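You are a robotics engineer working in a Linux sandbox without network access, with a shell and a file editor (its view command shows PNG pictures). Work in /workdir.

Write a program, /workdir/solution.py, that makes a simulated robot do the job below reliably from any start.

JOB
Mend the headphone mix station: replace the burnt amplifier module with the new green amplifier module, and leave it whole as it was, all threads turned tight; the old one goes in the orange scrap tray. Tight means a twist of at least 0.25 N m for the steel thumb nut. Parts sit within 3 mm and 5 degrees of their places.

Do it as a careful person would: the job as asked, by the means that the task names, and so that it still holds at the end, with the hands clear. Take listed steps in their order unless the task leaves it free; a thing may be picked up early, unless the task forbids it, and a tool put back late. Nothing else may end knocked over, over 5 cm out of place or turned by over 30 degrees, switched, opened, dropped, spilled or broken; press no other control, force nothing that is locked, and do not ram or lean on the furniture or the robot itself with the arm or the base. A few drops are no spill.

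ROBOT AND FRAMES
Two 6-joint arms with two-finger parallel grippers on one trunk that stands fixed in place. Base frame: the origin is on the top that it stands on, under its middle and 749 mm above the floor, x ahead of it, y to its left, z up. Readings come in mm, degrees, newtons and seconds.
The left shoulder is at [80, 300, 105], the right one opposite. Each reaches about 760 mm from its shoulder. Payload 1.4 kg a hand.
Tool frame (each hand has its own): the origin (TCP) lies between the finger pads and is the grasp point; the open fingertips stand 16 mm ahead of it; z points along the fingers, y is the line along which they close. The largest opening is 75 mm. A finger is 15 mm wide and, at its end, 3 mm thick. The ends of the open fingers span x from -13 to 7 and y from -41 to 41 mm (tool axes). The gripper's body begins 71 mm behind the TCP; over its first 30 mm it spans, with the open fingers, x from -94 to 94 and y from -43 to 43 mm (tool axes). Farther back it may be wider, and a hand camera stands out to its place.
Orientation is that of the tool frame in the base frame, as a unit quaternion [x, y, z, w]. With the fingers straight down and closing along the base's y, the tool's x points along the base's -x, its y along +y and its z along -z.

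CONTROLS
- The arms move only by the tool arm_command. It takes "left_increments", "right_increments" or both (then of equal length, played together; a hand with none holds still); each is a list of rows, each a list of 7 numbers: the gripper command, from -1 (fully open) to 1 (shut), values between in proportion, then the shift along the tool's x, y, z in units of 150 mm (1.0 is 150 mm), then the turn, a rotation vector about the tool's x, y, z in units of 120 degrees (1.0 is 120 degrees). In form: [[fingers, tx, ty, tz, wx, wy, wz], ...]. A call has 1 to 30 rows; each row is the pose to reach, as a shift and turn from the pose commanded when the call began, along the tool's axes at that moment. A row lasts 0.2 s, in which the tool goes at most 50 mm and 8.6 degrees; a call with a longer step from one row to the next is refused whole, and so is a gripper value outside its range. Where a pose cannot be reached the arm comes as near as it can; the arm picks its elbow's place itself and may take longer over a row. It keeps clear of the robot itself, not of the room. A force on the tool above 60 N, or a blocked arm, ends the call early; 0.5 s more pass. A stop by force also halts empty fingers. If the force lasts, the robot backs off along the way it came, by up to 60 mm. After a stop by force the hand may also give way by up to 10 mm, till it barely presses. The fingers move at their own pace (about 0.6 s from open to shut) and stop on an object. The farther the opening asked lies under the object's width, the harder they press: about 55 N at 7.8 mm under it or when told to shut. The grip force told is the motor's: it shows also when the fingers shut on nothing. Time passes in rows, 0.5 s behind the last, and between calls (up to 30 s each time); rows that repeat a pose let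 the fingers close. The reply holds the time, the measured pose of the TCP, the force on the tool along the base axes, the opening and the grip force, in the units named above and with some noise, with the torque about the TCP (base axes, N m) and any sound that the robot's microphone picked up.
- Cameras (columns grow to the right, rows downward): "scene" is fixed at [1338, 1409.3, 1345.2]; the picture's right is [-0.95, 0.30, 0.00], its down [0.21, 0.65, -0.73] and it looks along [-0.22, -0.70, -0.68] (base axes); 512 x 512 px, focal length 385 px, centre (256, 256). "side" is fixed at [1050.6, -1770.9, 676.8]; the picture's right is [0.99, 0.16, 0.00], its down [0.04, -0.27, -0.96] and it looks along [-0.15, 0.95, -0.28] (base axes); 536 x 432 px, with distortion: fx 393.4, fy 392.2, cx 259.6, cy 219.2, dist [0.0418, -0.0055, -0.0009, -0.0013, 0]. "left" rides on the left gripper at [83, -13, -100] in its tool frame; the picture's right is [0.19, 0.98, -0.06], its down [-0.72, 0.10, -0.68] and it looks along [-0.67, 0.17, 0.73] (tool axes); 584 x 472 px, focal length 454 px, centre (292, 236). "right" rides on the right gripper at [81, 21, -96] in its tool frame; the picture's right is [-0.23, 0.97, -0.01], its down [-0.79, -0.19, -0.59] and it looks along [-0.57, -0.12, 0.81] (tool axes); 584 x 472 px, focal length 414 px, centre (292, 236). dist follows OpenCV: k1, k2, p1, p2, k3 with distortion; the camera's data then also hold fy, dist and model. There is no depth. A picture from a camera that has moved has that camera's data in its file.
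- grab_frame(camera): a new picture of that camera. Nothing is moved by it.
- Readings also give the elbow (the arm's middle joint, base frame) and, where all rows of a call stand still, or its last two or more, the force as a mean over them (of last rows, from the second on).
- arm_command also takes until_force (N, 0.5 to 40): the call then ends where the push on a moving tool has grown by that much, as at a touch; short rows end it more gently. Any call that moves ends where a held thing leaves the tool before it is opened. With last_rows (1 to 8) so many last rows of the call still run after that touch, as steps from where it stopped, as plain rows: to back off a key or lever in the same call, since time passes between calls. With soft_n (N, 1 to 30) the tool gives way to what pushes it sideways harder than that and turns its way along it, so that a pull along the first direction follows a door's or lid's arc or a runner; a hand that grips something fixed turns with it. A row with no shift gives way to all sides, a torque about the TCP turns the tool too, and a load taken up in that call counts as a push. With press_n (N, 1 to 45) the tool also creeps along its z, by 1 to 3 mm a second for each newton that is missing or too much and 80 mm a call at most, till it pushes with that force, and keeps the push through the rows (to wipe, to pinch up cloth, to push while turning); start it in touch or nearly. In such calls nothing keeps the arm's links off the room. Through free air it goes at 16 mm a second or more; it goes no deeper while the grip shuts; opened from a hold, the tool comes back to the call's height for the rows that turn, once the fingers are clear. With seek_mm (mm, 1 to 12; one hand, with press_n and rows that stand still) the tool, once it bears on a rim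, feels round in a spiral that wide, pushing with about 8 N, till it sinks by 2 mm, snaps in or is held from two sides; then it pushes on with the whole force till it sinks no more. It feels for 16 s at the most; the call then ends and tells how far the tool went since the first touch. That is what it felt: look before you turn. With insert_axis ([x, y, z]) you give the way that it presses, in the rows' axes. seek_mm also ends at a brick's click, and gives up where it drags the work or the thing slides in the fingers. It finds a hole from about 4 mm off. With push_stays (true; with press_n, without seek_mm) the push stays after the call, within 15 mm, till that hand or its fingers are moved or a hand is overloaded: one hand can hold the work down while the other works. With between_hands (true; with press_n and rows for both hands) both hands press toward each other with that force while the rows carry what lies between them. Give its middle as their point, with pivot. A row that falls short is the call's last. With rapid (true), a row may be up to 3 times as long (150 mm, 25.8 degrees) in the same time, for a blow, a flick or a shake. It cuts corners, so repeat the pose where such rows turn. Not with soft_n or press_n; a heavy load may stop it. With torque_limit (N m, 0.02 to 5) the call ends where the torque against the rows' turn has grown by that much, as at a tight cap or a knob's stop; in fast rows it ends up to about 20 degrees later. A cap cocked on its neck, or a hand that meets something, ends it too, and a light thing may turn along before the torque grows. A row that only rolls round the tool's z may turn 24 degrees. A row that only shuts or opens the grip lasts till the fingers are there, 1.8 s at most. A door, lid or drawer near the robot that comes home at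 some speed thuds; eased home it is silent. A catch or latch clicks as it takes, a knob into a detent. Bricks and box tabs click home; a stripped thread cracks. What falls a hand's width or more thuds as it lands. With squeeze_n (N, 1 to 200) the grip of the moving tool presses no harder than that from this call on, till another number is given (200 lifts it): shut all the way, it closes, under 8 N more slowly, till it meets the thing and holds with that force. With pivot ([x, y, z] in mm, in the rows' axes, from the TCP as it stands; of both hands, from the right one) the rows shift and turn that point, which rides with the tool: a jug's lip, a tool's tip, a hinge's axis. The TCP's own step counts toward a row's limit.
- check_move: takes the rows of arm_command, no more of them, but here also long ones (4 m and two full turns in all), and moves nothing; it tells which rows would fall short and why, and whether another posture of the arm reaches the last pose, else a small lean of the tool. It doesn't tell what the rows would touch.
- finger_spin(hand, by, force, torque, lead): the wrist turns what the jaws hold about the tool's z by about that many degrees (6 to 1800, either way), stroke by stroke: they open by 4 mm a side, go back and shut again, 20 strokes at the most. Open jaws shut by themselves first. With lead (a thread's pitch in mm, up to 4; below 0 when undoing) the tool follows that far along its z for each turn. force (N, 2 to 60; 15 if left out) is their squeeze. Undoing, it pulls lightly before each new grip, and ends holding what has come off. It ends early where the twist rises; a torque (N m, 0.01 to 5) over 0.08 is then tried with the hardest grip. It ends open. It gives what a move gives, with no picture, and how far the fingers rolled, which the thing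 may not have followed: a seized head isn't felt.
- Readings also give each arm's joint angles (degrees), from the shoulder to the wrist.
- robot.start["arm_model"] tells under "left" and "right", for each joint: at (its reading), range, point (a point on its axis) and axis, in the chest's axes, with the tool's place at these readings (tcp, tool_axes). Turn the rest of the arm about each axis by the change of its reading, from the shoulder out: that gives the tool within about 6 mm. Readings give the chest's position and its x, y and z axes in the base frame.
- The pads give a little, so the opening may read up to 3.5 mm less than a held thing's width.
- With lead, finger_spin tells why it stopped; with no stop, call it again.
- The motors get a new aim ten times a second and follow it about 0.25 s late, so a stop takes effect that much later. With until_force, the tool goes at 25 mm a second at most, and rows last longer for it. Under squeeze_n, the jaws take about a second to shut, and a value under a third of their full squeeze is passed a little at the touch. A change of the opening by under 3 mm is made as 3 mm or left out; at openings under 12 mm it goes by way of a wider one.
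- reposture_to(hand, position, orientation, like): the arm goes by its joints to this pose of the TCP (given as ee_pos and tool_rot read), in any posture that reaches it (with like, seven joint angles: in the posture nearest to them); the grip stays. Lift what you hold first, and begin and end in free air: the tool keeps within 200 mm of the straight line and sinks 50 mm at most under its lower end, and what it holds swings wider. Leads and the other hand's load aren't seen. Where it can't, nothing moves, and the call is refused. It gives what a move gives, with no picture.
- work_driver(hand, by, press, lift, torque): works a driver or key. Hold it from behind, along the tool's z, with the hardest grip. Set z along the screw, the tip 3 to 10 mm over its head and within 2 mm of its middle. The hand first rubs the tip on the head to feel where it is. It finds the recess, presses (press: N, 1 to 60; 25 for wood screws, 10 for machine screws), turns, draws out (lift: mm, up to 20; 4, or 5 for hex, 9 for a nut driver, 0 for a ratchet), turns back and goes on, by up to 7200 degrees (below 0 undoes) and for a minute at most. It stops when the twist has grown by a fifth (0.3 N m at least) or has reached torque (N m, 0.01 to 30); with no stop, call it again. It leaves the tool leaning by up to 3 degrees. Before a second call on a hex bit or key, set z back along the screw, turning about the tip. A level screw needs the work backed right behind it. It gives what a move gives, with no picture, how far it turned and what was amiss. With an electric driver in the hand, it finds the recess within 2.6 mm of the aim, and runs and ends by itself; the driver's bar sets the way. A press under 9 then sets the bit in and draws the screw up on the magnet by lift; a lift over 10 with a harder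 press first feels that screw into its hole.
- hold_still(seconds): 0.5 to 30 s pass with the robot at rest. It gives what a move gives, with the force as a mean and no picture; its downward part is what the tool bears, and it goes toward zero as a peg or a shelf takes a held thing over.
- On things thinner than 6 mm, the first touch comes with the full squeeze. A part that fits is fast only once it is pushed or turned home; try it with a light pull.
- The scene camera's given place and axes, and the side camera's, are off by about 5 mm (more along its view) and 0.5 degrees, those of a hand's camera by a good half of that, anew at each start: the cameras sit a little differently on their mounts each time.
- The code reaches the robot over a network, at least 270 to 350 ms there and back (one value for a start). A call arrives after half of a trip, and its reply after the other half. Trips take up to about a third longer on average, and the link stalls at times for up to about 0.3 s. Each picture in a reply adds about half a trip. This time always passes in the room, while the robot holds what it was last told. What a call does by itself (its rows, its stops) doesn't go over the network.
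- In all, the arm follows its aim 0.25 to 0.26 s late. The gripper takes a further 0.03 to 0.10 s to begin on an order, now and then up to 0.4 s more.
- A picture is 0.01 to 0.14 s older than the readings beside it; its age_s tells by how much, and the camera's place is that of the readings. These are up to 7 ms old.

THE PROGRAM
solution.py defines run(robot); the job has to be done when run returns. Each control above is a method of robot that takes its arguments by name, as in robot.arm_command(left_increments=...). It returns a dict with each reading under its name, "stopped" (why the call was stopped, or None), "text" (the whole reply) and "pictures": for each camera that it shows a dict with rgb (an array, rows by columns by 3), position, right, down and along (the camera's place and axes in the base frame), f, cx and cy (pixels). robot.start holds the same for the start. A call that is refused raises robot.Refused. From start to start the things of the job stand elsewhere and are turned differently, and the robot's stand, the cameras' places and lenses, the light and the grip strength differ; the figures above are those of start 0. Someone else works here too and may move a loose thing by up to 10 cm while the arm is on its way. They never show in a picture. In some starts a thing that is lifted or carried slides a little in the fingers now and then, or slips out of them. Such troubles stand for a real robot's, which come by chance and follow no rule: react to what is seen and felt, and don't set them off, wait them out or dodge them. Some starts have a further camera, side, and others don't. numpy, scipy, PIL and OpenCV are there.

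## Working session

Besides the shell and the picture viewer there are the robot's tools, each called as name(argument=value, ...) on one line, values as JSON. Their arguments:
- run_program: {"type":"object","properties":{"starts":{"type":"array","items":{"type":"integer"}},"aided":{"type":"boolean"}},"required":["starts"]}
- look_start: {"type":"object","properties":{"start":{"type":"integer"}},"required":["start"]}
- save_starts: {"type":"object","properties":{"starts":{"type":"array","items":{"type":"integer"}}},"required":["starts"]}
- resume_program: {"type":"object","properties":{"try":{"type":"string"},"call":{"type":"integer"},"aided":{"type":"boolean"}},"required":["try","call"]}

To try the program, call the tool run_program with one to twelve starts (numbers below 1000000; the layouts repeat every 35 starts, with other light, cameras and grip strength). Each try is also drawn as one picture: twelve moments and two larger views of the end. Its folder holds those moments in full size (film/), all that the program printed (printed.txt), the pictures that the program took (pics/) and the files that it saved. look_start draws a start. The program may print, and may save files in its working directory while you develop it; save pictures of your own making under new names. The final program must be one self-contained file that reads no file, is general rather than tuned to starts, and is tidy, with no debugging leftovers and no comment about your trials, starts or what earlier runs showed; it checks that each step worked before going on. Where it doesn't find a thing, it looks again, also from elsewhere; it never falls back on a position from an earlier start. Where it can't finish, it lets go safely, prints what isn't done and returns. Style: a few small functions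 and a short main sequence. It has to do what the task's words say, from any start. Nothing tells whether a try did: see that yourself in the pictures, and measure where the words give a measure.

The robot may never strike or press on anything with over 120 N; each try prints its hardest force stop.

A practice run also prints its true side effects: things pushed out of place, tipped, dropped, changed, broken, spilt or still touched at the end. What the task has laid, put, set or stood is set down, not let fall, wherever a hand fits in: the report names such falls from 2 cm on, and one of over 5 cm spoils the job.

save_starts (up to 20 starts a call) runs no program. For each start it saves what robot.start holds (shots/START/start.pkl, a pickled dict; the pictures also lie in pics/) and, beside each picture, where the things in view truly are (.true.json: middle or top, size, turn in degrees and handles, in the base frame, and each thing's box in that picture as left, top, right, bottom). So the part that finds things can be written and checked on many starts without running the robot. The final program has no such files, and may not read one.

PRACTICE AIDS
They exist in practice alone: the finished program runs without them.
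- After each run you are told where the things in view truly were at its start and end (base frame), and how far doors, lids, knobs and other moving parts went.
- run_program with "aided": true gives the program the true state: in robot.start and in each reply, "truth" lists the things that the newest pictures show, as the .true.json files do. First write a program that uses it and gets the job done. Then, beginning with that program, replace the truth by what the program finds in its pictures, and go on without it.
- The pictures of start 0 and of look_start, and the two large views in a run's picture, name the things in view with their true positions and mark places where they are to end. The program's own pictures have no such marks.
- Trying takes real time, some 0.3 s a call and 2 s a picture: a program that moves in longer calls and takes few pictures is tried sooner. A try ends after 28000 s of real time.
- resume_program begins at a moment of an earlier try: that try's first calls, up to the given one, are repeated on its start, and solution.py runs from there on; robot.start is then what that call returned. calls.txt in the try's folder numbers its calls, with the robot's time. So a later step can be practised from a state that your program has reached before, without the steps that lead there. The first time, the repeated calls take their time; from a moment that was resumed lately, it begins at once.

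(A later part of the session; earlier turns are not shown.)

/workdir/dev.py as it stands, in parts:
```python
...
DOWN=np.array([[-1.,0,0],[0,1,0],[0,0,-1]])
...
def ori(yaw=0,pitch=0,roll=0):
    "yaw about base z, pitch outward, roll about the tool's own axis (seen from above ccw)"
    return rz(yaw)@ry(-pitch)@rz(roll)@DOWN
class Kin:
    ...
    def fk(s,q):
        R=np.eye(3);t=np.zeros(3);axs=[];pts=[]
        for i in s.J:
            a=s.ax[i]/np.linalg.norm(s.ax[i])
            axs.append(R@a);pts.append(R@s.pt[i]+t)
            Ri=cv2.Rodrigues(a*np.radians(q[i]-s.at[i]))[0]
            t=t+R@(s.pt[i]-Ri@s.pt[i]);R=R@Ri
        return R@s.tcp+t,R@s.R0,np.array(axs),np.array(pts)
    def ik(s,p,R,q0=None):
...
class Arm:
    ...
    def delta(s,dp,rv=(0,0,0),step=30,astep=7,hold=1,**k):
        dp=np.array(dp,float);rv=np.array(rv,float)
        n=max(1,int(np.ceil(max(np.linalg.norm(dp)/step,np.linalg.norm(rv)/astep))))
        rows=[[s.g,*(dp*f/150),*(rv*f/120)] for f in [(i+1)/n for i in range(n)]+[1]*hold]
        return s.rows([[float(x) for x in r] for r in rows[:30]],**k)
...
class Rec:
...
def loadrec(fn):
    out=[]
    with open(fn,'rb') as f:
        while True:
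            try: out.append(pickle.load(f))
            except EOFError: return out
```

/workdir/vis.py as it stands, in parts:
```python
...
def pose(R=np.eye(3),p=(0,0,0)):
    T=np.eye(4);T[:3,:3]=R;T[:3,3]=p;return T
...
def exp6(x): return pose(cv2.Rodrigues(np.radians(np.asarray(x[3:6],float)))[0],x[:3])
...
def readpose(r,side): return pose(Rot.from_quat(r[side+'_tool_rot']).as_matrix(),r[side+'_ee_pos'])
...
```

run_program(starts=[1])

```text
start 1: the program ran to its end; ended at 120 s after 95 calls; force stops 0; side effects: none; picture: runs/006_start1/film.png
truly, at the start (base frame, mm): mix station case middle [301.0, -195.0, 21.0], turned -93.0 degrees; mix station faceplate middle [301.0, -195.0, 44.0], turned -93.0 degrees; green amplifier module middle [22.0, -535.0, 7.0], turned 157.0 degrees; steel thumb nut middle [330.0, -283.0, 43.0], turned -93.0 degrees; blue level knob middle [267.0, -235.0, 48.0], turned -93.0 degrees; white level knob middle [264.0, -277.0, 48.0], turned -93.0 degrees; orange scrap tray top [206.0, -527.0, 5.0], turned 15.0 degrees; pink polishing cloth middle [292.0, 290.0, 10.0], its own corners [[275.0, 401.0, -7.0], [298.0, 308.0, -7.0], [385.0, 237.0, -7.0], [196.0, 269.0, -7.0]], 32% lying open; care kit leaflet middle [631.0, 195.0, 227.0], turned -86.0 degrees; mix station leaflet middle [657.0, -246.0, 227.0], turned -88.0 degrees; orange scrap tray middle [206.0, -527.0, 12.0], turned 15.0 degrees; grey spares board middle [146.0, -541.0, 0.0], turned -84.0 degrees
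truly, at the end (base frame, mm): mix station case middle [301.0, -195.0, 21.0], turned -93.0 degrees; mix station faceplate middle [301.0, -195.0, 44.0], turned -93.0 degrees; green amplifier module middle [22.0, -535.0, 7.0], turned 157.0 degrees; steel thumb nut middle [330.0, -283.0, 43.0], turned -93.0 degrees; blue level knob middle [267.0, -235.0, 48.0], turned -93.0 degrees; white level knob middle [264.0, -277.0, 48.0], turned -93.0 degrees; orange scrap tray top [206.0, -527.0, 5.0], turned 15.0 degrees; pink polishing cloth middle [292.0, 290.0, 10.0], its own corners [[275.0, 401.0, -7.0], [298.0, 308.0, -7.0], [385.0, 237.0, -7.0], [196.0, 269.0, -7.0]], 32% lying open; orange scrap tray middle [206.0, -527.0, 12.0], turned 15.0 degrees; care kit leaflet middle [631.0, 195.0, 227.0], turned -86.0 degrees; grey spares board middle [146.0, -541.0, 0.0], turned -84.0 degrees; mix station leaflet middle [657.0, -246.0, 227.0], turned -88.0 degrees
xes: [[1.0, 0.0, 0.0], [0.0, 1.0, 0.0], [0.0, 0.0, 1.0]]
stopped in row 4 (right hand): the force on the tool changed by as much as was asked; the commanded pose now lies on the row's line, as far along as the tool got
touch 97.5 [ 350.6 -351.3    7.8] [-0.34 -0.34 -0.46] [-8.6, 19.4, 0.0, 109.1, 51.0, 90.4, -8.2] [0.7, -0.9, -0.5] [-0.01, 0.03, 0.01]
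hold 99.2 [ 349.9 -351.3    7.8] [-0.34 -0.23 -0.34] [-8.6, 19.5, 0.0, 109.1, 51.2, 90.3, -8.3] [-1.6, -0.3, 0.0] [-0.01, -0.06, 0.04]
push 100.7 [ 350.  -351.3    7.7] [-0.34 -0.23 -0.34] [-8.6, 19.5, 0.0, 109.1, 51.2, 90.3, -8.3] [-0.7, -0.7, 0.7] [-0.03, 0.0, -0.03]
push 102.1 [ 350.1 -351.3    7.6] [-0.46 -0.23 -0.34] [-8.6, 19.5, 0.0, 109.1, 51.1, 90.3, -8.3] [-0.4, -0.4, 0.2] [-0.03, 0.03, 0.0]
push 103.5 [ 350.1 -351.4    7.4] [-0.46 -0.23 -0.34] [-8.6, 19.5, 0.0, 109.1, 51.1, 90.3, -8.3] [-2.2, -0.5, 0.8] [-0.02, -0.01, 0.0]
push 104.9 [ 350.2 -351.4    7.3] [-0.46 -0.34 -0.34] [-8.6, 19.5, 0.0, 109.1, 51.1, 90.3, -8.3] [-1.1, -0.2, 2.1] [-0.09, 0.01, -0.01]
push 106.3 [ 350.3 -351.4    7.3] [-0.46 -0.34 -0.34] [-8.6, 19.5, 0.0, 109.1, 51.1, 90.3, -8.3] [-0.5, -0.4, 2.7] [-0.02, 0.02, -0.04]
up 107.7 [ 350.2 -351.3    7.4] [-0.46 -0.23 -0.34] [-8.6, 19.5, 0.0, 109.1, 51.1, 90.3, -8.3] [0.1, -0.2, 2.3] [-0.01, 0.08, -0.01]
up 109.1 [ 350.1 -351.3    7.4] [-0.34 -0.23 -0.34] [-8.6, 19.5, 0.0, 109.1, 51.1, 90.3, -8.3] [-1.5, 0.4, 0.8] [0.01, -0.06, 0.02]
up 110.5 [ 350.  -351.2    7.6] [-0.34 -0.23 -0.34] [-8.6, 19.5, 0.0, 109.1, 51.2, 90.3, -8.3] [-1.4, 0.1, 1.1] [-0.02, 0.02, -0.04]
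up 111.9 [ 349.7 -351.3    7.7] [-0.34 -0.11 -0.34] [-8.6, 19.5, 0.0, 109.1, 51.3, 90.3, -8.3] [-1.3, -1.0, 0.1] [-0.01, 0.02, -0.03]
up 113.3 [ 348.8 -351.     8. ] [-0.34  0.11 -0.34] [-8.6, 19.5, 0.0, 109.1, 51.5, 90.3, -8.3] [-2.3, -0.3, 0.0] [0.05, -0.02, -0.03]
up 114.7 [ 347.4 -350.8    8.8] [-0.23  0.46 -0.34] [-8.6, 19.4, 0.0, 109.0, 52.0, 90.3, -8.3] [-1.1, -0.3, -0.6] [0.0, -0.02, -0.01]
up 116.1 [ 348.4 -351.1   10.3] [-0.34  0.34 -0.34] [-8.6, 19.4, 0.0, 108.6, 52.4, 90.3, -8.3] [-2.1, 0.8, -1.4] [-0.06, -0.05, -0.03]
up 117.5 [ 348.7 -351.    12. ] [-0.23  0.46 -0.34] [-8.6, 19.4, 0.0, 108.2, 52.8, 90.3, -8.3] [-1.7, 0.2, -1.4] [-0.02, -0.06, 0.01]
up 118.9 [ 348.5 -351.1   13.6] [-0.23  0.57 -0.34] [-8.6, 19.4, 0.0, 107.9, 53.3, 90.3, -8.3] [-1.5, -1.1, -0.8] [0.0, -0.04, -0.03]
up 120.3 [ 347.4 -351.    14.4] [-0.23  0.92 -0.34] [-8.6, 19.4, 0.0, 107.8, 53.7, 90.3, -8.3] [0.5, 0.5, -1.6] [0.0, -0.03, -0.02]
```

```bash
cd /workdir; grep -v "^left\|^chest" runs/006_start1/printed.txt | head -105 | cut -c1-200
```

```text
t: 1.2
right_ee_pos: [350.8, -347.9, 88.2]
right_tool_rot: [0.002, 1.0, 0.003, -0.007]
right_contact_force: [6.2, -0.4, 0.7]
right_torque: [-0.01, 0.03, -0.05]
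right_width: 75.0
right_gripper_force: 0.0
right_joint angles: [-8.3, 15.7, 0.0, 95.2, 69.9, 89.8, -8.1]
right_elbow: [149.8, -312.9, 359.1]
hold 3.0 [ 350.6 -347.9   88.1] [ 0.34  0.8  -0.23] [-8.3, 15.7, 0.0, 95.2, 70.0, 89.8, -8.1] [3.8, -1.0, 0.7] [0.04, 0.03, -0.03]
hold 6.8 [ 350.6 -347.9   88.1] [ 0.34  0.8  -0.23] [-8.3, 15.7, 0.0, 95.2, 70.0, 89.8, -8.1] [3.3, -0.6, 0.6] [-0.01, 0.02, -0.03]
hold 17.6 [ 350.6 -347.9   88.1] [ 0.34  0.8  -0.23] [-8.3, 15.7, 0.0, 95.2, 70.0, 89.8, -8.1] [3.5, -0.4, 0.4] [0.04, 0.06, -0.01]
x1 18.6 [ 349.  -347.9   88. ] [ 0.34  1.03 -0.23] [-8.3, 15.5, 0.0, 95.6, 69.9, 89.8, -8.1] [3.6, -0.4, 1.2] [0.02, 0.05, 0.02]
x1 19.6 [ 347.3 -347.7   88.1] [ 0.34  1.03 -0.23] [-8.3, 15.1, 0.0, 96.0, 69.9, 89.8, -8.1] [6.0, 0.1, 1.7] [0.02, 0.07, -0.02]
x1 20.6 [ 345.3 -347.4   88. ] [ 0.34  1.03 -0.23] [-8.3, 14.7, 0.0, 96.6, 69.8, 89.8, -8.1] [6.5, -1.4, 0.7] [0.04, 0.01, -0.05]
x1 21.6 [ 343.8 -347.8   87.6] [ 0.34  1.15 -0.11] [-8.4, 14.5, 0.0, 96.9, 69.7, 89.8, -8.2] [5.8, -0.8, 1.2] [0.03, 0.09, 0.0]
x1 22.6 [ 342.9 -347.7   87.8] [ 0.23  1.03 -0.23] [-8.4, 14.2, 0.0, 97.2, 69.6, 89.8, -8.3] [5.4, 0.6, 2.3] [0.04, 0.06, -0.05]
x1 23.6 [ 341.1 -347.7   88. ] [ 0.23  1.03 -0.11] [-8.5, 13.8, 0.0, 97.7, 69.6, 89.8, -8.3] [3.3, 0.3, -0.3] [0.03, 0.03, -0.06]
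x1 24.6 [ 340.1 -347.5   88.2] [ 0.23  1.03 -0.11] [-8.5, 13.6, 0.0, 97.9, 69.5, 89.8, -8.3] [5.4, 0.1, 1.6] [0.04, 0.07, -0.05]
x-1 25.6 [ 339.9 -347.5   88.1] [ 0.23  1.03 -0.11] [-8.4, 13.6, 0.0, 98.0, 69.6, 89.8, -8.3] [1.8, -0.2, -1.1] [0.02, 0.05, -0.02]
x-1 26.6 [ 339.9 -347.6   88.1] [ 0.34  1.15 -0.11] [-8.5, 13.6, 0.0, 97.9, 69.6, 89.8, -8.3] [-0.7, 0.5, -0.8] [0.05, 0.04, 0.03]
x-1 27.6 [ 340.3 -347.6   88.3] [ 0.34  1.03 -0.11] [-8.5, 13.6, 0.0, 97.9, 69.6, 89.8, -8.3] [-2.2, 1.3, -1.9] [0.01, 0.04, -0.01]
x-1 28.6 [ 342.2 -347.8   89.7] [ 0.34  0.57 -0.11] [-8.4, 13.6, 0.0, 97.5, 69.6, 89.8, -8.3] [-3.1, 0.6, -0.2] [-0.01, 0.0, 0.01]
x-1 29.7 [ 343.  -347.9   90.4] [ 0.23  0.34 -0.11] [-8.5, 13.6, 0.0, 97.3, 69.5, 89.8, -8.3] [-4.2, 0.1, 0.0] [0.02, 0.03, -0.06]
x-1 30.7 [ 345.9 -348.4   91. ] [ 0.23  0.11 -0.11] [-8.4, 13.9, 0.0, 96.6, 69.6, 89.8, -8.3] [-2.9, 0.9, -0.9] [0.04, -0.01, -0.03]
x-1 31.7 [ 346.6 -348.2   90.6] [ 0.23  0.23 -0.11] [-8.4, 14.2, 0.0, 96.5, 69.6, 89.8, -8.3] [-3.7, 1.2, -1.2] [0.04, 0.01, -0.02]
y1 32.7 [ 346.8 -347.2   90.4] [0.23 0.23 0.11] [-8.2, 14.2, 0.0, 96.5, 69.6, 89.8, -8.2] [-3.6, 0.6, -0.1] [0.02, -0.04, 0.0]
y1 33.7 [ 346.8 -347.2   90.5] [0.23 0.23 0.11] [-8.2, 14.2, 0.0, 96.5, 69.5, 89.8, -8.3] [-2.6, 0.4, -1.1] [0.03, -0.01, 0.02]
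y1 34.7 [ 347.2 -346.    90.5] [0.23 0.23 0.11] [-7.9, 14.2, 0.0, 96.5, 69.5, 89.8, -8.1] [-2.0, 0.3, -1.1] [0.07, 0.04, 0.07]
y1 35.7 [ 347.6 -344.1   90.9] [0.23 0.11 0.23] [-7.6, 14.2, 0.0, 96.4, 69.6, 89.8, -7.8] [-2.7, -0.6, -0.5] [0.0, 0.02, 0.05]
y1 36.7 [ 348.  -342.6   90.7] [0.23 0.11 0.23] [-7.4, 14.2, 0.0, 96.4, 69.5, 89.8, -7.6] [-1.8, -0.6, -0.3] [0.04, 0.01, 0.02]
y1 37.7 [ 348.1 -341.1   90.7] [0.23 0.11 0.34] [-7.1, 14.2, 0.0, 96.4, 69.5, 89.8, -7.4] [-1.6, -0.6, -0.4] [0.04, -0.03, 0.06]
y1 38.7 [ 348.3 -339.5   90.8] [0.23 0.11 0.34] [-6.9, 14.2, 0.0, 96.4, 69.6, 89.8, -7.1] [-2.6, -0.6, -0.4] [0.01, 0.0, 0.03]
y-1 39.7 [ 348.3 -339.7   90.8] [0.23 0.11 0.34] [-6.9, 14.2, 0.0, 96.4, 69.5, 89.8, -7.1] [-2.3, -0.2, 0.5] [0.03, -0.02, 0.01]
y-1 40.7 [ 348.1 -340.8   90.6] [0.23 0.11 0.11] [-7.1, 14.2, 0.0, 96.4, 69.6, 89.8, -7.2] [-2.2, 0.4, 0.4] [0.01, 0.01, 0.0]
y-1 41.7 [ 348.1 -341.5   90.7] [0.23 0.11 0.  ] [-7.2, 14.2, 0.0, 96.4, 69.6, 89.8, -7.2] [-2.0, 0.6, -0.3] [0.01, -0.01, 0.0]
y-1 42.8 [ 348.  -341.9   90.6] [0.23 0.11 0.  ] [-7.3, 14.2, 0.0, 96.4, 69.6, 89.8, -7.3] [-2.0, 0.2, -0.2] [0.03, -0.02, -0.02]
y-1 43.8 [ 347.7 -343.4   90.8] [ 0.23  0.11 -0.11] [-7.6, 14.2, 0.0, 96.4, 69.6, 89.8, -7.5] [-2.1, 0.3, -0.4] [-0.02, 0.02, -0.02]
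y-1 44.8 [ 347.8 -345.2   90.6] [ 0.23  0.23 -0.11] [-7.9, 14.3, 0.0, 96.2, 69.7, 89.8, -7.8] [-3.2, 1.3, -1.9] [0.05, -0.04, -0.07]
y-1 45.8 [ 347.9 -346.9   90.7] [ 0.23  0.11 -0.11] [-8.2, 14.4, 0.0, 96.2, 69.6, 89.8, -8.0] [-2.6, 0.4, -0.4] [0.01, 0.01, -0.03]
z1 46.8 [ 348.  -346.8   90.7] [ 0.23  0.11 -0.23] [-8.2, 14.4, 0.0, 96.3, 69.5, 89.8, -8.0] [-1.2, 0.7, 0.1] [0.02, -0.01, -0.03]
z1 47.8 [ 348.3 -346.9   90.6] [ 0.23  0.   -0.23] [-8.2, 14.4, 0.0, 96.3, 69.4, 89.8, -8.0] [-0.3, 0.6, 0.5] [0.06, 0.05, -0.03]
z1 48.8 [ 349.7 -347.3   89.7] [ 0.11 -0.34 -0.11] [-8.2, 14.4, 0.0, 96.3, 69.0, 89.8, -8.1] [0.7, 0.4, 0.8] [0.05, 0.05, -0.04]
z1 49.8 [ 349.8 -347.8   89.5] [ 0.11 -0.34 -0.23] [-8.3, 14.4, 0.0, 96.4, 68.9, 89.8, -8.1] [0.9, 0.1, 1.8] [0.01, 0.05, -0.01]
z1 50.9 [ 350.2 -348.1   87.9] [ 0.11 -0.46 -0.23] [-8.3, 14.4, 0.0, 96.7, 68.5, 89.8, -8.1] [1.2, 0.3, 2.7] [0.03, 0.07, -0.01]
z1 51.9 [ 350.5 -348.1   86.1] [ 0.11 -0.46 -0.23] [-8.3, 14.4, 0.0, 97.0, 68.1, 89.8, -8.1] [-0.1, 0.2, 1.0] [0.0, 0.02, -0.02]
z1 52.9 [ 350.5 -348.2   84.5] [ 0.11 -0.46 -0.23] [-8.3, 14.6, 0.0, 97.2, 67.7, 89.8, -8.1] [-0.5, 0.2, 1.0] [0.04, 0.03, -0.04]
z-1 53.9 [ 350.1 -348.1   84.4] [ 0.11 -0.34 -0.23] [-8.3, 14.5, 0.0, 97.3, 67.8, 89.8, -8.1] [0.1, 1.2, -0.8] [0.0, -0.01, -0.04]
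z-1 54.9 [ 350.1 -347.8   84.4] [ 0.11 -0.34 -0.11] [-8.2, 14.5, 0.0, 97.3, 67.8, 89.8, -8.1] [-0.1, -0.3, 0.0] [-0.01, -0.03, -0.01]
z-1 55.9 [ 349.9 -348.    84.4] [ 0.11 -0.34 -0.11] [-8.3, 14.6, 0.0, 97.3, 67.9, 89.8, -8.1] [-1.8, 1.6, -0.5] [0.05, -0.04, -0.03]
z-1 56.9 [ 349.9 -347.7   84.5] [ 0.11 -0.34 -0.11] [-8.2, 14.5, 0.0, 97.3, 67.9, 89.8, -8.1] [-1.9, 1.0, -0.6] [0.03, -0.05, -0.01]
z-1 57.9 [ 348.9 -347.4   84.9] [ 0.23 -0.11 -0.11] [-8.2, 14.5, 0.0, 97.3, 68.2, 89.8, -8.1] [-2.0, 1.1, -0.9] [0.05, -0.05, 0.0]
z-1 58.9 [ 349.1 -347.7   85.8] [ 0.23 -0.11 -0.11] [-8.3, 14.5, 0.0, 97.0, 68.4, 89.8, -8.1] [-1.5, 0.6, -1.4] [0.0, -0.08, 0.0]
z-1 59.9 [ 349.1 -347.8   88.3] [ 0.23  0.   -0.23] [-8.3, 14.5, 0.0, 96.5, 69.0, 89.8, -8.1] [-3.4, 1.4, -2.2] [0.0, -0.02, -0.04]
rx1 60.9 [ 349.1 -348.5   88.3] [-0.46  0.   -0.11] [-8.0, 14.5, 0.0, 96.5, 68.9, 90.5, -7.9] [-1.2, 0.5, -1.4] [0.02, -0.03, 0.03]
rx1 61.9 [ 349.5 -349.5   88.5] [-0.92 -0.11 -0.11] [-8.0, 14.5, 0.0, 96.5, 68.8, 90.9, -7.9] [1.0, -0.1, 0.2] [0.05, -0.01, 0.04]
rx1 62.9 [ 349.1 -349.8   88.4] [-1.38  0.11  0.  ] [-7.8, 14.5, 0.0, 96.5, 68.9, 91.4, -7.8] [-1.8, -0.5, -1.4] [0.02, -0.02, 0.03]
rx1 64.0 [ 349.6 -349.8   88.5] [-2.18  0.11  0.23] [-7.4, 14.5, 0.0, 96.5, 68.8, 92.2, -7.6] [0.3, -0.2, -1.4] [0.06, -0.02, 0.01]
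rx1 65.0 [ 349.3 -350.5   88.9] [-2.75  0.23 -0.11] [-7.3, 14.5, 0.0, 96.5, 68.8, 92.8, -7.2] [0.0, -0.7, 0.4] [0.03, 0.0, 0.05]
rx-1 66.0 [ 349.1 -350.2   88.8] [-2.64  0.34  0.  ] [-7.3, 14.5, 0.0, 96.5, 68.9, 92.7, -7.3] [-1.5, 0.4, -1.8] [0.0, 0.01, -0.01]
rx-1 67.0 [ 349.2 -350.5   88.8] [-2.29  0.23 -0.23] [-7.5, 14.5, 0.0, 96.5, 68.8, 92.3, -7.3] [-2.1, 1.0, -0.2] [-0.02, -0.05, -0.06]
rx-1 68.0 [ 349.1 -350.    88.6] [-1.72  0.11 -0.23] [-7.7, 14.5, 0.0, 96.5, 68.9, 91.7, -7.5] [-0.9, 1.1, -1.2] [-0.04, -0.01, 0.01]
rx-1 69.0 [ 348.9 -350.1   88.6] [-1.26  0.11 -0.34] [-8.0, 14.5, 0.0, 96.5, 68.9, 91.2, -7.7] [-1.2, 0.7, -1.6] [-0.05, -0.04, -0.02]
rx-1 70.0 [ 348.9 -350.1   88.5] [-0.57  0.    0.  ] [-8.2, 14.5, 0.0, 96.5, 68.9, 90.6, -8.2] [-1.6, 0.9, -1.2] [-0.07, -0.07, -0.06]
ry1 71.0 [ 349.2 -349.8   89.8] [-0.34  0.46 -0.11] [-8.3, 15.0, 0.0, 95.7, 69.8, 90.5, -8.2] [-2.6, 1.5, -1.4] [-0.05, -0.05, -0.01]
ry1 72.0 [ 349.3 -349.6   90.2] [-0.46  0.8   0.  ] [-8.2, 15.2, 0.0, 95.4, 70.1, 90.6, -8.1] [-5.9, 0.6, -2.1] [0.0, -0.07, 0.02]
ry1 73.0 [ 349.6 -349.5   89.7] [-0.34  1.83  0.  ] [-8.2, 16.2, 0.0, 94.4, 71.1, 90.6, -8.1] [-5.7, 0.6, -1.4] [0.01, -0.07, -0.01]
ry1 74.0 [ 349.8 -349.6   90.1] [-0.23  2.18  0.  ] [-8.2, 16.8, 0.0, 93.7, 71.7, 90.5, -8.1] [-0.1, 0.1, -0.5] [-0.03, -0.06, 0.01]
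ry1 75.0 [ 349.9 -349.9   90.2] [-0.23  2.75 -0.11] [-8.2, 17.2, 0.0, 93.1, 72.3, 90.6, -8.1] [-2.3, 0.6, -0.6] [0.0, -0.05, 0.02]
ry-1 76.0 [ 350.4 -349.8   90.2] [-0.23  2.64  0.  ] [-8.2, 17.2, 0.0, 93.1, 72.2, 90.6, -8.1] [0.8, 0.2, -0.4] [-0.02, 0.0, 0.0]
ry-1 77.1 [ 350.9 -349.9   89.9] [-0.23  2.41 -0.11] [-8.2, 17.2, 0.0, 93.2, 72.0, 90.5, -8.2] [2.3, 0.4, 2.0] [0.05, 0.0, 0.01]
ry-1 78.1 [ 349.1 -349.7   87.8] [-0.11  2.64 -0.11] [-8.2, 17.0, 0.0, 93.9, 71.6, 90.5, -8.2] [-0.1, 0.1, -1.3] [-0.02, -0.02, 0.0]
ry-1 79.1 [ 349.1 -349.6   88. ] [-0.11  1.83 -0.11] [-8.3, 16.3, 0.0, 94.7, 70.8, 90.3, -8.2] [5.9, 0.1, 1.4] [-0.03, 0.11, -0.03]
ry-1 80.1 [ 349.6 -349.5   87.3] [-0.11  1.15 -0.11] [-8.3, 15.8, 0.0, 95.3, 70.0, 90.2, -8.2] [4.3, 0.0, 0.7] [-0.06, 0.02, -0.07]
rz1 81.1 [ 349.4 -350.5   87.6] [-0.11  1.26 -0.34] [-8.5, 15.8, 0.0, 95.3, 70.1, 90.3, -8.2] [3.6, -0.3, 0.8] [-0.04, 0.04, 0.01]
rz1 82.1 [ 349.4 -350.3   87.6] [-0.11  1.15 -0.69] [-8.5, 15.8, 0.0, 95.3, 70.1, 90.3, -7.8] [1.6, 1.0, 0.3] [-0.04, 0.03, 0.0]
rz1 83.1 [ 349.4 -350.    87.6] [-0.11  1.15 -1.26] [-8.5, 15.8, 0.0, 95.3, 70.1, 90.3, -7.3] [2.6, -0.3, 0.4] [0.0, 0.06, 0.03]
rz1 84.1 [ 349.1 -351.4   87.4] [-0.11  1.15 -1.95] [-8.9, 15.8, 0.0, 95.3, 70.1, 90.3, -6.9] [2.4, -0.1, 0.0] [-0.01, 0.02, 0.04]
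rz1 85.1 [ 349.2 -350.6   87.6] [-0.11  1.15 -2.86] [-8.9, 15.8, 0.0, 95.3, 70.1, 90.3, -6.0] [2.6, -1.2, -0.4] [-0.02, 0.03, 0.06]
rz-1 86.1 [ 349.2 -350.6   87.6] [-0.11  1.15 -2.75] [-8.9, 15.8, 0.0, 95.3, 70.1, 90.3, -6.1] [2.3, 0.4, -0.6] [-0.03, 0.03, -0.01]
rz-1 87.2 [ 349.2 -350.7   87.6] [-0.23  1.15 -2.52] [-8.8, 15.8, 0.0, 95.3, 70.1, 90.3, -6.4] [1.4, 0.4, 0.2] [-0.06, 0.01, -0.05]
rz-1 88.2 [ 349.3 -350.9   87.6] [-0.11  1.15 -1.83] [-8.8, 15.8, 0.0, 95.3, 70.1, 90.3, -7.0] [2.5, -0.2, 0.7] [-0.05, 0.04, -0.08]
rz-1 89.2 [ 349.6 -351.1   87.4] [-0.11  1.26 -1.15] [-8.7, 15.8, 0.0, 95.3, 70.0, 90.3, -7.6] [3.0, 0.1, 0.7] [-0.02, 0.07, -0.01]
rz-1 90.2 [ 349.5 -351.    87.6] [-0.11  1.15 -0.57] [-8.7, 15.8, 0.0, 95.3, 70.1, 90.3, -8.0] [2.9, -1.5, 0.0] [-0.03, 0.03, -0.03]
{'stopped': None, 'text': 'right hand would fall short: row 1 (row 1: joint 4 at its end (1 is at the shoulder); short by 146.0 mm and 0.0 degrees; no clear posture reaches the last pose from here)', 
t: 97.5
right_ee_pos: [350.6, -351.3, 7.8]
right_tool_rot: [0.004, 1.0, -0.003, 0.003]
right_contact_force: [0.7, -0.9, -0.5]
right_torque: [-0.01, 0.03, 0.01]
right_width: 0.0
right_gripper_force: 40.5
right_joint angles: [-8.6, 19.4, 0.0, 109.1, 51.0, 90.4, -8.2]
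right_elbow: [166.9, -315.9, 354.0]
right joints allow a turn about the tool's z of: [130.0, -110.0]
stopped in row 4 (right hand): the force on the tool changed by as much as was asked; the commanded pose now lies on the row's line, as far along as the tool got
touch 97.5 [ 350.6 -351.3    7.8] [-0.34 -0.34 -0.46] [-8.6, 19.4, 0.0, 109.1, 51.0, 90.4, -8.2] [0.7, -0.9, -0.5] [-0.01, 0.03, 0.01]
hold 99.2 [ 349.9 -351.3    7.8] [-0.34 -0.23 -0.34] [-8.6, 19.5, 0.0, 109.1, 51.2, 90.3, -8.3] [-1.6, -0.3, 0.0] [-0.01, -0.06, 0.04]
push 100.7 [ 350.  -351.3    7.7] [-0.34 -0.23 -0.34] [-8.6, 19.5, 0.0, 109.1, 51.2, 90.3, -8.3] [-0.7, -0.7, 0.7] [-0.03, 0.0, -0.03]
push 102.1 [ 350.1 -351.3    7.6] [-0.46 -0.23 -0.34] [-8.6, 19.5, 0.0, 109.1, 51.1, 90.3, -8.3] [-0.4, -0.4, 0.2] [-0.03, 0.03, 0.0]
push 103.5 [ 350.1 -351.4    7.4] [-0.46 -0.23 -0.34] [-8.6, 19.5, 0.0, 109.1, 51.1, 90.3, -8.3] [-2.2, -0.5, 0.8] [-0.02, -0.01, 0.0]
push 104.9 [ 350.2 -351.4    7.3] [-0.46 -0.34 -0.34] [-8.6, 19.5, 0.0, 109.1, 51.1, 90.3, -8.3] [-1.1, -0.2, 2.1] [-0.09, 0.01, -0.01]
push 106.3 [ 350.3 -351.4    7.3] [-0.46 -0.34 -0.34] [-8.6, 19.5, 0.0, 109.1, 51.1, 90.3, -8.3] [-0.5, -0.4, 2.7] [-0.02, 0.02, -0.04]
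up 107.7 [ 350.2 -351.3    7.4] [-0.46 -0.23 -0.34] [-8.6, 19.5, 0.0, 109.1, 51.1, 90.3, -8.3] [0.1, -0.2, 2.3] [-0.01, 0.08, -0.01]
up 109.1 [ 350.1 -351.3    7.4] [-0.34 -0.23 -0.34] [-8.6, 19.5, 0.0, 109.1, 51.1, 90.3, -8.3] [-1.5, 0.4, 0.8] [0.01, -0.06, 0.02]
```

```bash
cd /workdir; cat > stiff.py <<'E'
from dev import *
from vis import *
import sys
np.set_printoptions(suppress=True,linewidth=200,precision=2)
rec=loadrec(sys.argv[1]);d=rec[0][2]
k=Kin(d['arm_model']['right'],np.array(d['chest position']))
D=[];T=[]
for n,a,r in rec[1:]:
    if n=='reposture_to': C=pose(Rot.from_quat(a['orientation']).as_matrix(),a['position'])
    elif n=='arm_command':
        if 'until_force' in a: break
        row=np.array(a['right_increments'][-1]);C=C@exp6(np.r_[row[1:4]*150,row[4:]*120])
    elif n!='hold_still': continue
    B=readpose(r,'right');q=np.array(r['right_joint angles'])
    qc,_,_=k.ik(C[:3,3],C[:3,:3],q);qm,_,_=k.ik(B[:3,3],B[:3,:3],q)
    p,R,ax,pt=k.fk(qm);tau=np.cross(ax,p-pt)@r['right_contact_force']/1000+ax@r['right_torque']
    D.append((qm-qc)[k.J]);T.append(tau)
D=np.array(D);T=np.array(T)
for j in range(6):
    A=np.c_[np.radians(D[:,j]),np.ones(len(D))];x=np.linalg.lstsq(A,T[:,j],rcond=None)[0]
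    print(j,'K',x,'res',(A@x-T[:,j]).std().round(3),'dq range',D[:,j].min().round(2),D[:,j].max().round(2),'tau',T[:,j].min().round(2),T[:,j].max().round(2))
E
python3 stiff.py runs/006_start1/rec.pkl; grep -n "touch" -B22 runs/006_start1/printed.txt | head -5 | cut -c1-1500
```

```text
0 K [18.69  0.02] res 0.144 dq range -0.47 0.46 tau -0.32 0.38
1 K [-11.14   0.07] res 0.268 dq range -0.77 1.17 tau -0.69 0.64
2 K [91.98  0.01] res 0.476 dq range -0.74 0.92 tau -1.93 1.96
3 K [-48.37   0.19] res 0.534 dq range -0.79 0.84 tau -1.54 1.25
4 K [-0.04 -0.05] res 0.096 dq range -0.71 0.57 tau -0.28 0.21
5 K [4.99 0.  ] res 0.039 dq range -0.86 0.58 tau -0.11 0.13
95-{'stopped': None, 'text': 'right hand would fall short: row 1 (row 1: joint 4 at its end (1 is at the shoulder); short by 146.0 mm and 0.0 degrees; no clear posture reaches the last pose from here)', 'right hand would fall short': 'row 1 (row 1: joint 4 at its end (1 is at the shoulder); short by 146.0 mm and 0.0 degrees; no clear posture reaches the last pose from here)', 'pictures': {}}
96-t: 97.5
97-left_ee_pos: [396.6, 293.6, 115.4]
98-left_tool_rot: [0.001, 1.0, -0.007, -0.008]
99-left_contact_force: [0.7, 0.4, -0.7]
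```

```bash
cd /workdir; cat >> stiff.py <<'E'
W=np.array([r['right_contact_force']+r['right_torque'] for n,a,r in rec[1:] if n in('reposture_to','arm_command','hold_still')][:len(D)])
A=np.c_[np.radians(D),np.ones(len(D))];X=np.linalg.lstsq(A,W,rcond=None)[0];print(X.T);print((A@X-W).std(0),W.std(0))
J=np.c_[np.cross(ax,p-pt)/1000,ax]
print(J@X[:6].T)
print(np.linalg.inv(J))
E
python3 stiff.py runs/006_start1/rec.pkl | tail -n +7
```

```text
[[  93.44  125.79 -269.29 -139.    -86.64   10.18    0.1 ]
 [  43.16  -12.45   37.93    8.24   33.42   18.76    0.07]
 [  26.57  -31.23 -129.78  -15.43  -24.24   -1.     -0.08]
 [   1.96   -0.41   -0.47    0.07   -4.96   -0.66    0.  ]
 [  -0.06    0.49   -0.4     3.6    -0.96    0.15   -0.01]
 [   0.05   -0.23   -0.38   -0.82   -1.17   -3.78    0.01]]
[1.15 0.5  0.68 0.02 0.02 0.02] [2.94 0.67 1.06 0.03 0.04 0.03]
[[ 17.33   2.62  -3.22  -5.57   4.05   2.17]
 [ -8.53   6.78  39.79  10.21   6.52   0.19]
 [-28.44 -27.54  99.58  44.34  27.83  -1.72]
 [-19.04 -31.3   58.38  36.02  18.85  -1.74]
 [-11.18  -0.83  -0.05   2.46   1.23  -2.74]
 [  1.84  -0.26   1.97   1.13   2.71   4.63]]
[[ 0.44  3.75 -4.83  1.08 -0.01  0.44]
 [ 2.9  -0.57  0.73 -0.15 -0.06  2.9 ]
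 [ 0.   -0.49 -3.37  3.86 -0.    0.  ]
 [-0.48  0.14 -0.17  0.19 -0.98 -0.5 ]
 [ 0.07  0.92 -0.99  1.06  0.15  0.08]
 [ 0.14 -0.03  0.04 -0.01  0.02 -0.86]]
```

```bash
cd /workdir; cat > solution.py <<'E'
import sys,os; sys.path.insert(0,'/workdir')
from dev import *
np.set_printoptions(suppress=True,linewidth=200,precision=2)
def run(robot):
    robot=Rec(robot)
    a=Arm(robot,'right')
    def sh(t):
        r=a.last;print(t,r['t'],a.p,np.degrees(Rot.from_matrix(a.R@DOWN.T).as_rotvec()),r['right_joint angles'],r['right_contact_force'],r['right_torque'],r['stopped'])
    a.g=1; a.delta([0,0,0],hold=3)
    for p,o in (([350,-370,40],ori(0,0)),([420,-420,40],ori(0,0,60))):
        a.last=robot.reposture_to(hand='right',position=[p[0],p[1],100],orientation=Rot.from_matrix(o).as_quat().tolist())
        a.delta([0,0,85],hold=2);sh('near')
        for i in range(7):
            a.delta([0,0,8],hold=4); sh('push')
        for d in ([8,0,0],[-16,0,0],[8,0,0],[0,8,0],[0,-16,0],[0,8,0]):
            a.delta(d,hold=4);sh('side')
        for i in range(8):
            a.delta([0,0,-8],hold=4); sh('up')
    a.delta([0,0,5],hold=4); sh('near')
    r=a.delta([0,0,0],hold=20,press_n=15);sh('press');print(r['text'].split('\n')[-2:])
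    a.last=robot.hold_still(seconds=1); sh('hold')
    a.delta([0,0,-60],hold=4); sh('up')
E
```

```text
(no output)
```

run_program(starts=[1])

```text
start 1: the program ran to its end; ended at 95 s after 51 calls; force stops 0; side effects: none; picture: runs/007_start1/film.png
truly, at the start (base frame, mm): mix station case middle [301.0, -195.0, 21.0], turned -93.0 degrees; mix station faceplate middle [301.0, -195.0, 44.0], turned -93.0 degrees; green amplifier module middle [22.0, -535.0, 7.0], turned 157.0 degrees; steel thumb nut middle [330.0, -283.0, 43.0], turned -93.0 degrees; blue level knob middle [267.0, -235.0, 48.0], turned -93.0 degrees; white level knob middle [264.0, -277.0, 48.0], turned -93.0 degrees; orange scrap tray top [206.0, -527.0, 5.0], turned 15.0 degrees; pink polishing cloth middle [292.0, 290.0, 10.0], its own corners [[275.0, 401.0, -7.0], [298.0, 308.0, -7.0], [385.0, 237.0, -7.0], [196.0, 269.0, -7.0]], 32% lying open; care kit leaflet middle [631.0, 195.0, 227.0], turned -86.0 degrees; mix station leaflet middle [657.0, -246.0, 227.0], turned -88.0 degrees; orange scrap tray middle [206.0, -527.0, 12.0], turned 15.0 degrees; grey spares board middle [146.0, -541.0, 0.0], turned -84.0 degrees
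truly, at the end (base frame, mm): mix station case middle [301.0, -195.0, 21.0], turned -93.0 degrees; mix station faceplate middle [301.0, -195.0, 44.0], turned -93.0 degrees; green amplifier module middle [22.0, -535.0, 7.0], turned 157.0 degrees; steel thumb nut middle [330.0, -283.0, 43.0], turned -93.0 degrees; blue level knob middle [267.0, -235.0, 48.0], turned -93.0 degrees; white level knob middle [264.0, -277.0, 48.0], turned -93.0 degrees; orange scrap tray top [206.0, -527.0, 5.0], turned 15.0 degrees; pink polishing cloth middle [292.0, 290.0, 10.0], its own corners [[275.0, 401.0, -7.0], [298.0, 308.0, -7.0], [385.0, 237.0, -7.0], [196.0, 269.0, -7.0]], 32% lying open; orange scrap tray middle [206.0, -527.0, 12.0], turned 15.0 degrees; care kit leaflet middle [631.0, 195.0, 227.0], turned -86.0 degrees; grey spares board middle [146.0, -541.0, 0.0], turned -84.0 degrees; mix station leaflet middle [657.0, -246.0, 227.0], turned -88.0 degrees; yellow kids t-shirt middle [433.0, -825.0, 24.0], its own corners (two of the hem, then the upper outer ends) [[354.0, -835.0, -6.0], [426.0, -821.0, -6.0], [488.0, -920.0, -7.0], [373.0, -752.0, -7.0]], the middle of its top edge [518.0, -842.0, -3.0], 20% lying open; box leaflet middle [688.0, -703.0, 227.0], turned -86.0 degrees
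, 0.03, -0.06] None
side 62.5 [ 421.7 -418.2    5.1] [-2.64  0.12 59.89] [-11.0, 29.5, 0.0, 95.4, 53.6, 91.9, -70.9] [-6.0, 3.3, 20.9] [0.2, 0.03, 0.07] None
side 64.3 [ 421.4 -419.2    5. ] [-2.64  0.12 59.74] [-11.1, 29.5, 0.0, 95.4, 53.6, 91.9, -71.0] [-1.2, 4.4, 21.8] [0.12, 0.08, -0.01] None
side 66.1 [ 420.9 -418.9    5. ] [-3.48 -1.08 59.78] [-11.1, 28.2, 0.0, 97.3, 51.6, 91.9, -70.9] [-1.0, 2.8, 21.9] [0.18, -0.02, 0.05] None
side 67.9 [ 421.7 -419.5    5. ] [-1.92  0.84 59.84] [-11.2, 30.4, 0.0, 93.9, 55.0, 91.9, -71.0] [-4.0, 4.9, 20.3] [0.1, 0.11, -0.02] None
side 69.7 [ 421.5 -419.2    5. ] [-2.4   0.24 59.84] [-11.1, 29.7, 0.0, 95.0, 53.9, 91.9, -71.0] [-0.5, 4.2, 21.5] [0.17, -0.01, 0.01] None
up 71.5 [ 421.4 -419.1    5.4] [-2.4   0.24 59.84] [-11.1, 29.7, 0.0, 95.0, 54.0, 91.9, -71.0] [0.2, 2.4, 18.8] [0.27, 0.06, -0.01] None
up 73.2 [ 421.5 -418.9    5.8] [-2.4   0.24 59.84] [-11.1, 29.6, 0.0, 95.0, 54.0, 91.9, -70.9] [-0.2, 3.8, 15.4] [0.06, 0.07, -0.04] None
up 75.0 [ 421.5 -418.9    6.3] [-2.4   0.24 59.84] [-11.1, 29.6, 0.0, 94.9, 54.1, 91.9, -70.9] [-1.4, 3.6, 11.3] [0.07, 0.01, -0.04] None
up 76.9 [ 421.2 -418.8    6.8] [-2.16  0.   59.84] [-11.3, 29.5, 0.0, 94.8, 54.3, 91.5, -71.1] [-1.4, 2.3, 7.8] [-0.02, 0.0, -0.06] None
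up 78.7 [ 421.  -419.     7.2] [-1.44 -0.48 59.74] [-11.6, 29.5, 0.0, 94.7, 54.6, 90.8, -71.5] [-2.7, 2.5, 2.2] [-0.05, 0.04, -0.07] None
up 80.5 [ 420.3 -419.9   10.8] [-1.08  0.   59.84] [-11.8, 29.6, 0.0, 93.6, 56.1, 90.8, -71.6] [-3.2, 1.8, -0.9] [-0.08, -0.01, 0.0] None
up 82.3 [ 418.8 -420.1   14.5] [-0.6   0.48 59.74] [-11.8, 29.5, 0.0, 92.8, 57.6, 90.8, -71.7] [-3.3, 0.6, -0.3] [-0.07, -0.03, -0.02] None
up 84.1 [ 418.  -420.    19.5] [-0.36  0.96 59.84] [-11.9, 29.5, 0.0, 91.8, 59.1, 90.8, -71.7] [-1.2, 0.8, -0.6] [-0.07, -0.05, -0.06] None
near 85.9 [ 418.5 -420.1   19.2] [-0.36  0.72 59.84] [-11.9, 29.5, 0.0, 91.8, 59.0, 90.8, -71.7] [0.6, 0.2, -0.4] [-0.04, 0.02, -0.03] None
press 90.9 [ 421.  -421.5    6.2] [-1.08  0.   59.84] [-11.9, 30.2, 0.0, 93.8, 55.3, 90.8, -71.8] [2.7, 1.0, 15.6] [0.16, 0.03, 0.06] None
['chest position: [-0.0, -0.1, 105.0]', 'chest axes: [[1.0, 0.0, 0.0002], [0.0, 1.0, -0.0002], [-0.0002, 0.0002, 1.0]]']
hold 92.7 [ 421.  -421.5    6.2] [-1.08  0.   59.84] [-11.9, 30.2, 0.0, 93.8, 55.3, 90.8, -71.8] [2.4, 1.5, 16.1] [0.25, 0.06, 0.05] None
up 94.7 [ 414.4 -419.6   25.4] [ 0.48  1.8  59.9 ] [-11.9, 29.5, 0.0, 90.4, 61.7, 90.8, -71.8] [0.7, 0.2, -2.2] [-0.07, -0.04, -0.04] None
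```

```bash
cd /workdir; head -28 runs/007_start1/printed.txt; python3 stiff.py runs/007_start1/rec.pkl | head -6
```

```text
near 5.0 [ 351.1 -369.4   21. ] [ 0.   -0.57 -0.34] [-11.8, 18.8, 0.0, 106.6, 54.0, 89.9, -11.5] [-0.3, 0.3, 1.3] [0.01, 0.04, -0.04] None
push 6.8 [ 351.6 -369.5   13.5] [ 0.   -0.57 -0.34] [-11.8, 19.6, 0.0, 107.4, 52.4, 89.9, -11.5] [0.2, 0.4, 1.0] [0.04, 0.04, -0.03] None
push 8.6 [ 351.8 -369.4    7.5] [ 0.   -0.57 -0.23] [-11.7, 20.2, 0.0, 108.1, 51.1, 89.9, -11.5] [0.4, 0.0, 5.2] [0.06, -0.03, -0.01] None
push 10.4 [ 351.9 -369.1    7.1] [ 0.   -0.57 -0.23] [-11.7, 20.2, 0.0, 108.1, 51.0, 89.9, -11.5] [1.4, 0.1, 9.7] [-0.04, 0.01, 0.01] None
push 12.2 [ 352.  -369.3    6.4] [ 0.   -0.57 -0.23] [-11.7, 20.3, 0.0, 108.2, 50.9, 89.9, -11.5] [1.5, 0.2, 16.2] [-0.04, 0.04, 0.02] None
push 14.0 [ 352.1 -369.1    6. ] [ 0.   -0.57 -0.23] [-11.7, 20.3, 0.0, 108.2, 50.9, 89.9, -11.5] [2.2, 0.2, 20.4] [0.03, 0.03, 0.0] None
push 15.9 [ 351.4 -368.9    5.2] [ 0.   -0.46 -0.23] [-11.7, 20.3, 0.0, 108.4, 50.8, 89.9, -11.5] [1.8, 0.0, 24.9] [0.08, 0.12, 0.01] None
push 17.7 [ 350.1 -369.1    4.3] [ 0.   -0.34 -0.23] [-11.8, 20.4, 0.0, 108.6, 50.7, 89.9, -11.6] [1.5, 1.7, 29.9] [-0.02, 0.09, 0.03] None
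side 19.5 [ 349.4 -369.5    4.2] [-0.34 -1.95 -0.34] [-11.8, 18.8, 0.0, 110.6, 48.7, 89.9, -11.6] [1.3, 2.0, 29.1] [-0.02, 0.2, 0.03] None
side 21.3 [ 352.  -369.3    4.2] [ 0.11  0.   -0.23] [-11.7, 21.1, 0.0, 107.8, 51.2, 89.9, -11.5] [-2.3, 1.8, 27.5] [0.07, 0.14, 0.02] None
side 23.1 [ 350.1 -369.4    4.2] [ 0.   -0.34 -0.23] [-11.8, 20.3, 0.0, 108.7, 50.6, 89.9, -11.5] [1.2, 1.0, 28.4] [-0.01, 0.15, -0.02] None
side 24.9 [ 350.4 -367.     4.2] [-1.03 -0.57  0.  ] [-10.9, 19.9, 0.0, 109.3, 50.0, 90.9, -10.9] [0.8, -0.6, 28.0] [0.05, 0.17, 0.04] None
side 26.7 [ 351.3 -370.8    4.3] [ 0.11 -0.92 -0.34] [-12.1, 20.1, 0.0, 108.9, 50.1, 89.7, -11.8] [-0.9, 3.7, 30.5] [0.01, 0.11, -0.02] None
side 28.5 [ 351.  -369.5    4.5] [ 0.11 -0.92 -0.23] [-11.9, 20.0, 0.0, 109.1, 50.1, 89.7, -11.7] [-1.3, 1.6, 29.7] [0.05, 0.09, 0.03] None
up 30.3 [ 351.9 -369.3    5.7] [ 0.11 -1.15 -0.11] [-11.9, 19.9, 0.0, 108.9, 50.1, 89.7, -11.7] [1.1, 0.6, 25.8] [0.05, 0.21, 0.04] None
up 32.1 [ 352.1 -368.9    6. ] [ 0.   -1.15 -0.11] [-11.7, 19.8, 0.0, 108.8, 50.2, 89.7, -11.7] [0.3, 0.6, 21.0] [0.12, 0.16, -0.03] None
up 33.9 [ 352.  -368.9    6.4] [ 0.   -1.15 -0.11] [-11.7, 19.8, 0.0, 108.8, 50.3, 89.7, -11.7] [0.8, 0.9, 16.3] [0.0, 0.17, 0.03] None
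up 35.7 [ 351.8 -369.     6.8] [ 0.   -1.15 -0.11] [-11.8, 19.7, 0.0, 108.8, 50.4, 89.7, -11.7] [-1.6, 0.4, 9.9] [0.03, 0.08, -0.01] None
up 37.6 [ 351.8 -368.7    7.2] [ 0.   -1.15 -0.11] [-11.7, 19.7, 0.0, 108.7, 50.4, 89.7, -11.6] [-1.6, 0.1, 5.2] [0.03, 0.08, 0.0] None
up 39.4 [ 350.2 -368.3    7.8] [ 0.23 -0.57 -0.11] [-11.7, 19.8, 0.0, 108.5, 51.1, 89.7, -11.6] [-3.0, 0.0, -0.1] [0.02, -0.05, -0.01] None
up 41.2 [ 349.5 -368.    11.2] [ 0.34 -0.11 -0.11] [-11.7, 19.8, 0.0, 107.8, 52.4, 89.7, -11.6] [-0.9, 0.6, -1.3] [0.0, -0.04, -0.03] None
up 43.0 [ 348.6 -367.9   17. ] [ 0.34  0.57 -0.11] [-11.7, 19.7, 0.0, 106.6, 54.4, 89.7, -11.6] [-0.8, -0.4, -1.8] [0.03, -0.06, -0.02] None
near 46.2 [ 420.4 -419.5   20.9] [-0.12 -0.6  59.9 ] [-12.1, 29.0, 0.0, 92.0, 58.5, 89.8, -72.0] [-0.4, 0.6, 1.0] [0.0, 0.06, -0.03] None
push 48.0 [ 421.1 -419.6   13.3] [-0.24 -0.6  59.9 ] [-12.1, 29.6, 0.0, 92.8, 57.0, 89.8, -72.0] [0.1, 0.3, 0.3] [0.0, 0.04, -0.01] None
push 49.8 [ 421.5 -419.7    7.3] [-0.12 -0.6  59.9 ] [-12.1, 30.2, 0.0, 93.4, 55.9, 89.8, -72.0] [-0.9, 2.5, 4.3] [-0.04, -0.07, 0.03] None
push 51.6 [ 421.6 -419.5    6.9] [-0.12 -0.6  59.9 ] [-12.1, 30.2, 0.0, 93.4, 55.8, 89.8, -72.0] [0.4, 1.0, 7.2] [0.12, -0.1, 0.04] None
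push 53.4 [ 421.6 -420.     6.4] [-0.24 -0.6  59.9 ] [-12.1, 30.2, 0.0, 93.6, 55.7, 89.8, -72.0] [3.6, 0.3, 13.0] [0.21, 0.06, 0.03] None
push 55.2 [ 421.6 -419.8    6. ] [-0.84 -0.36 59.9 ] [-11.9, 30.2, 0.0, 93.8, 55.3, 90.3, -71.7] [2.3, 1.6, 16.0] [0.21, 0.0, 0.08] NoneTraceback (most recent call last):
  File "/workdir/stiff.py", line 12, in <module>
    row=np.array(a['right_increments'][-1]);C=C@exp6(np.r_[row[1:4]*150,row[4:]*120])
                                              ^
NameError: name 'C' is not defined
```

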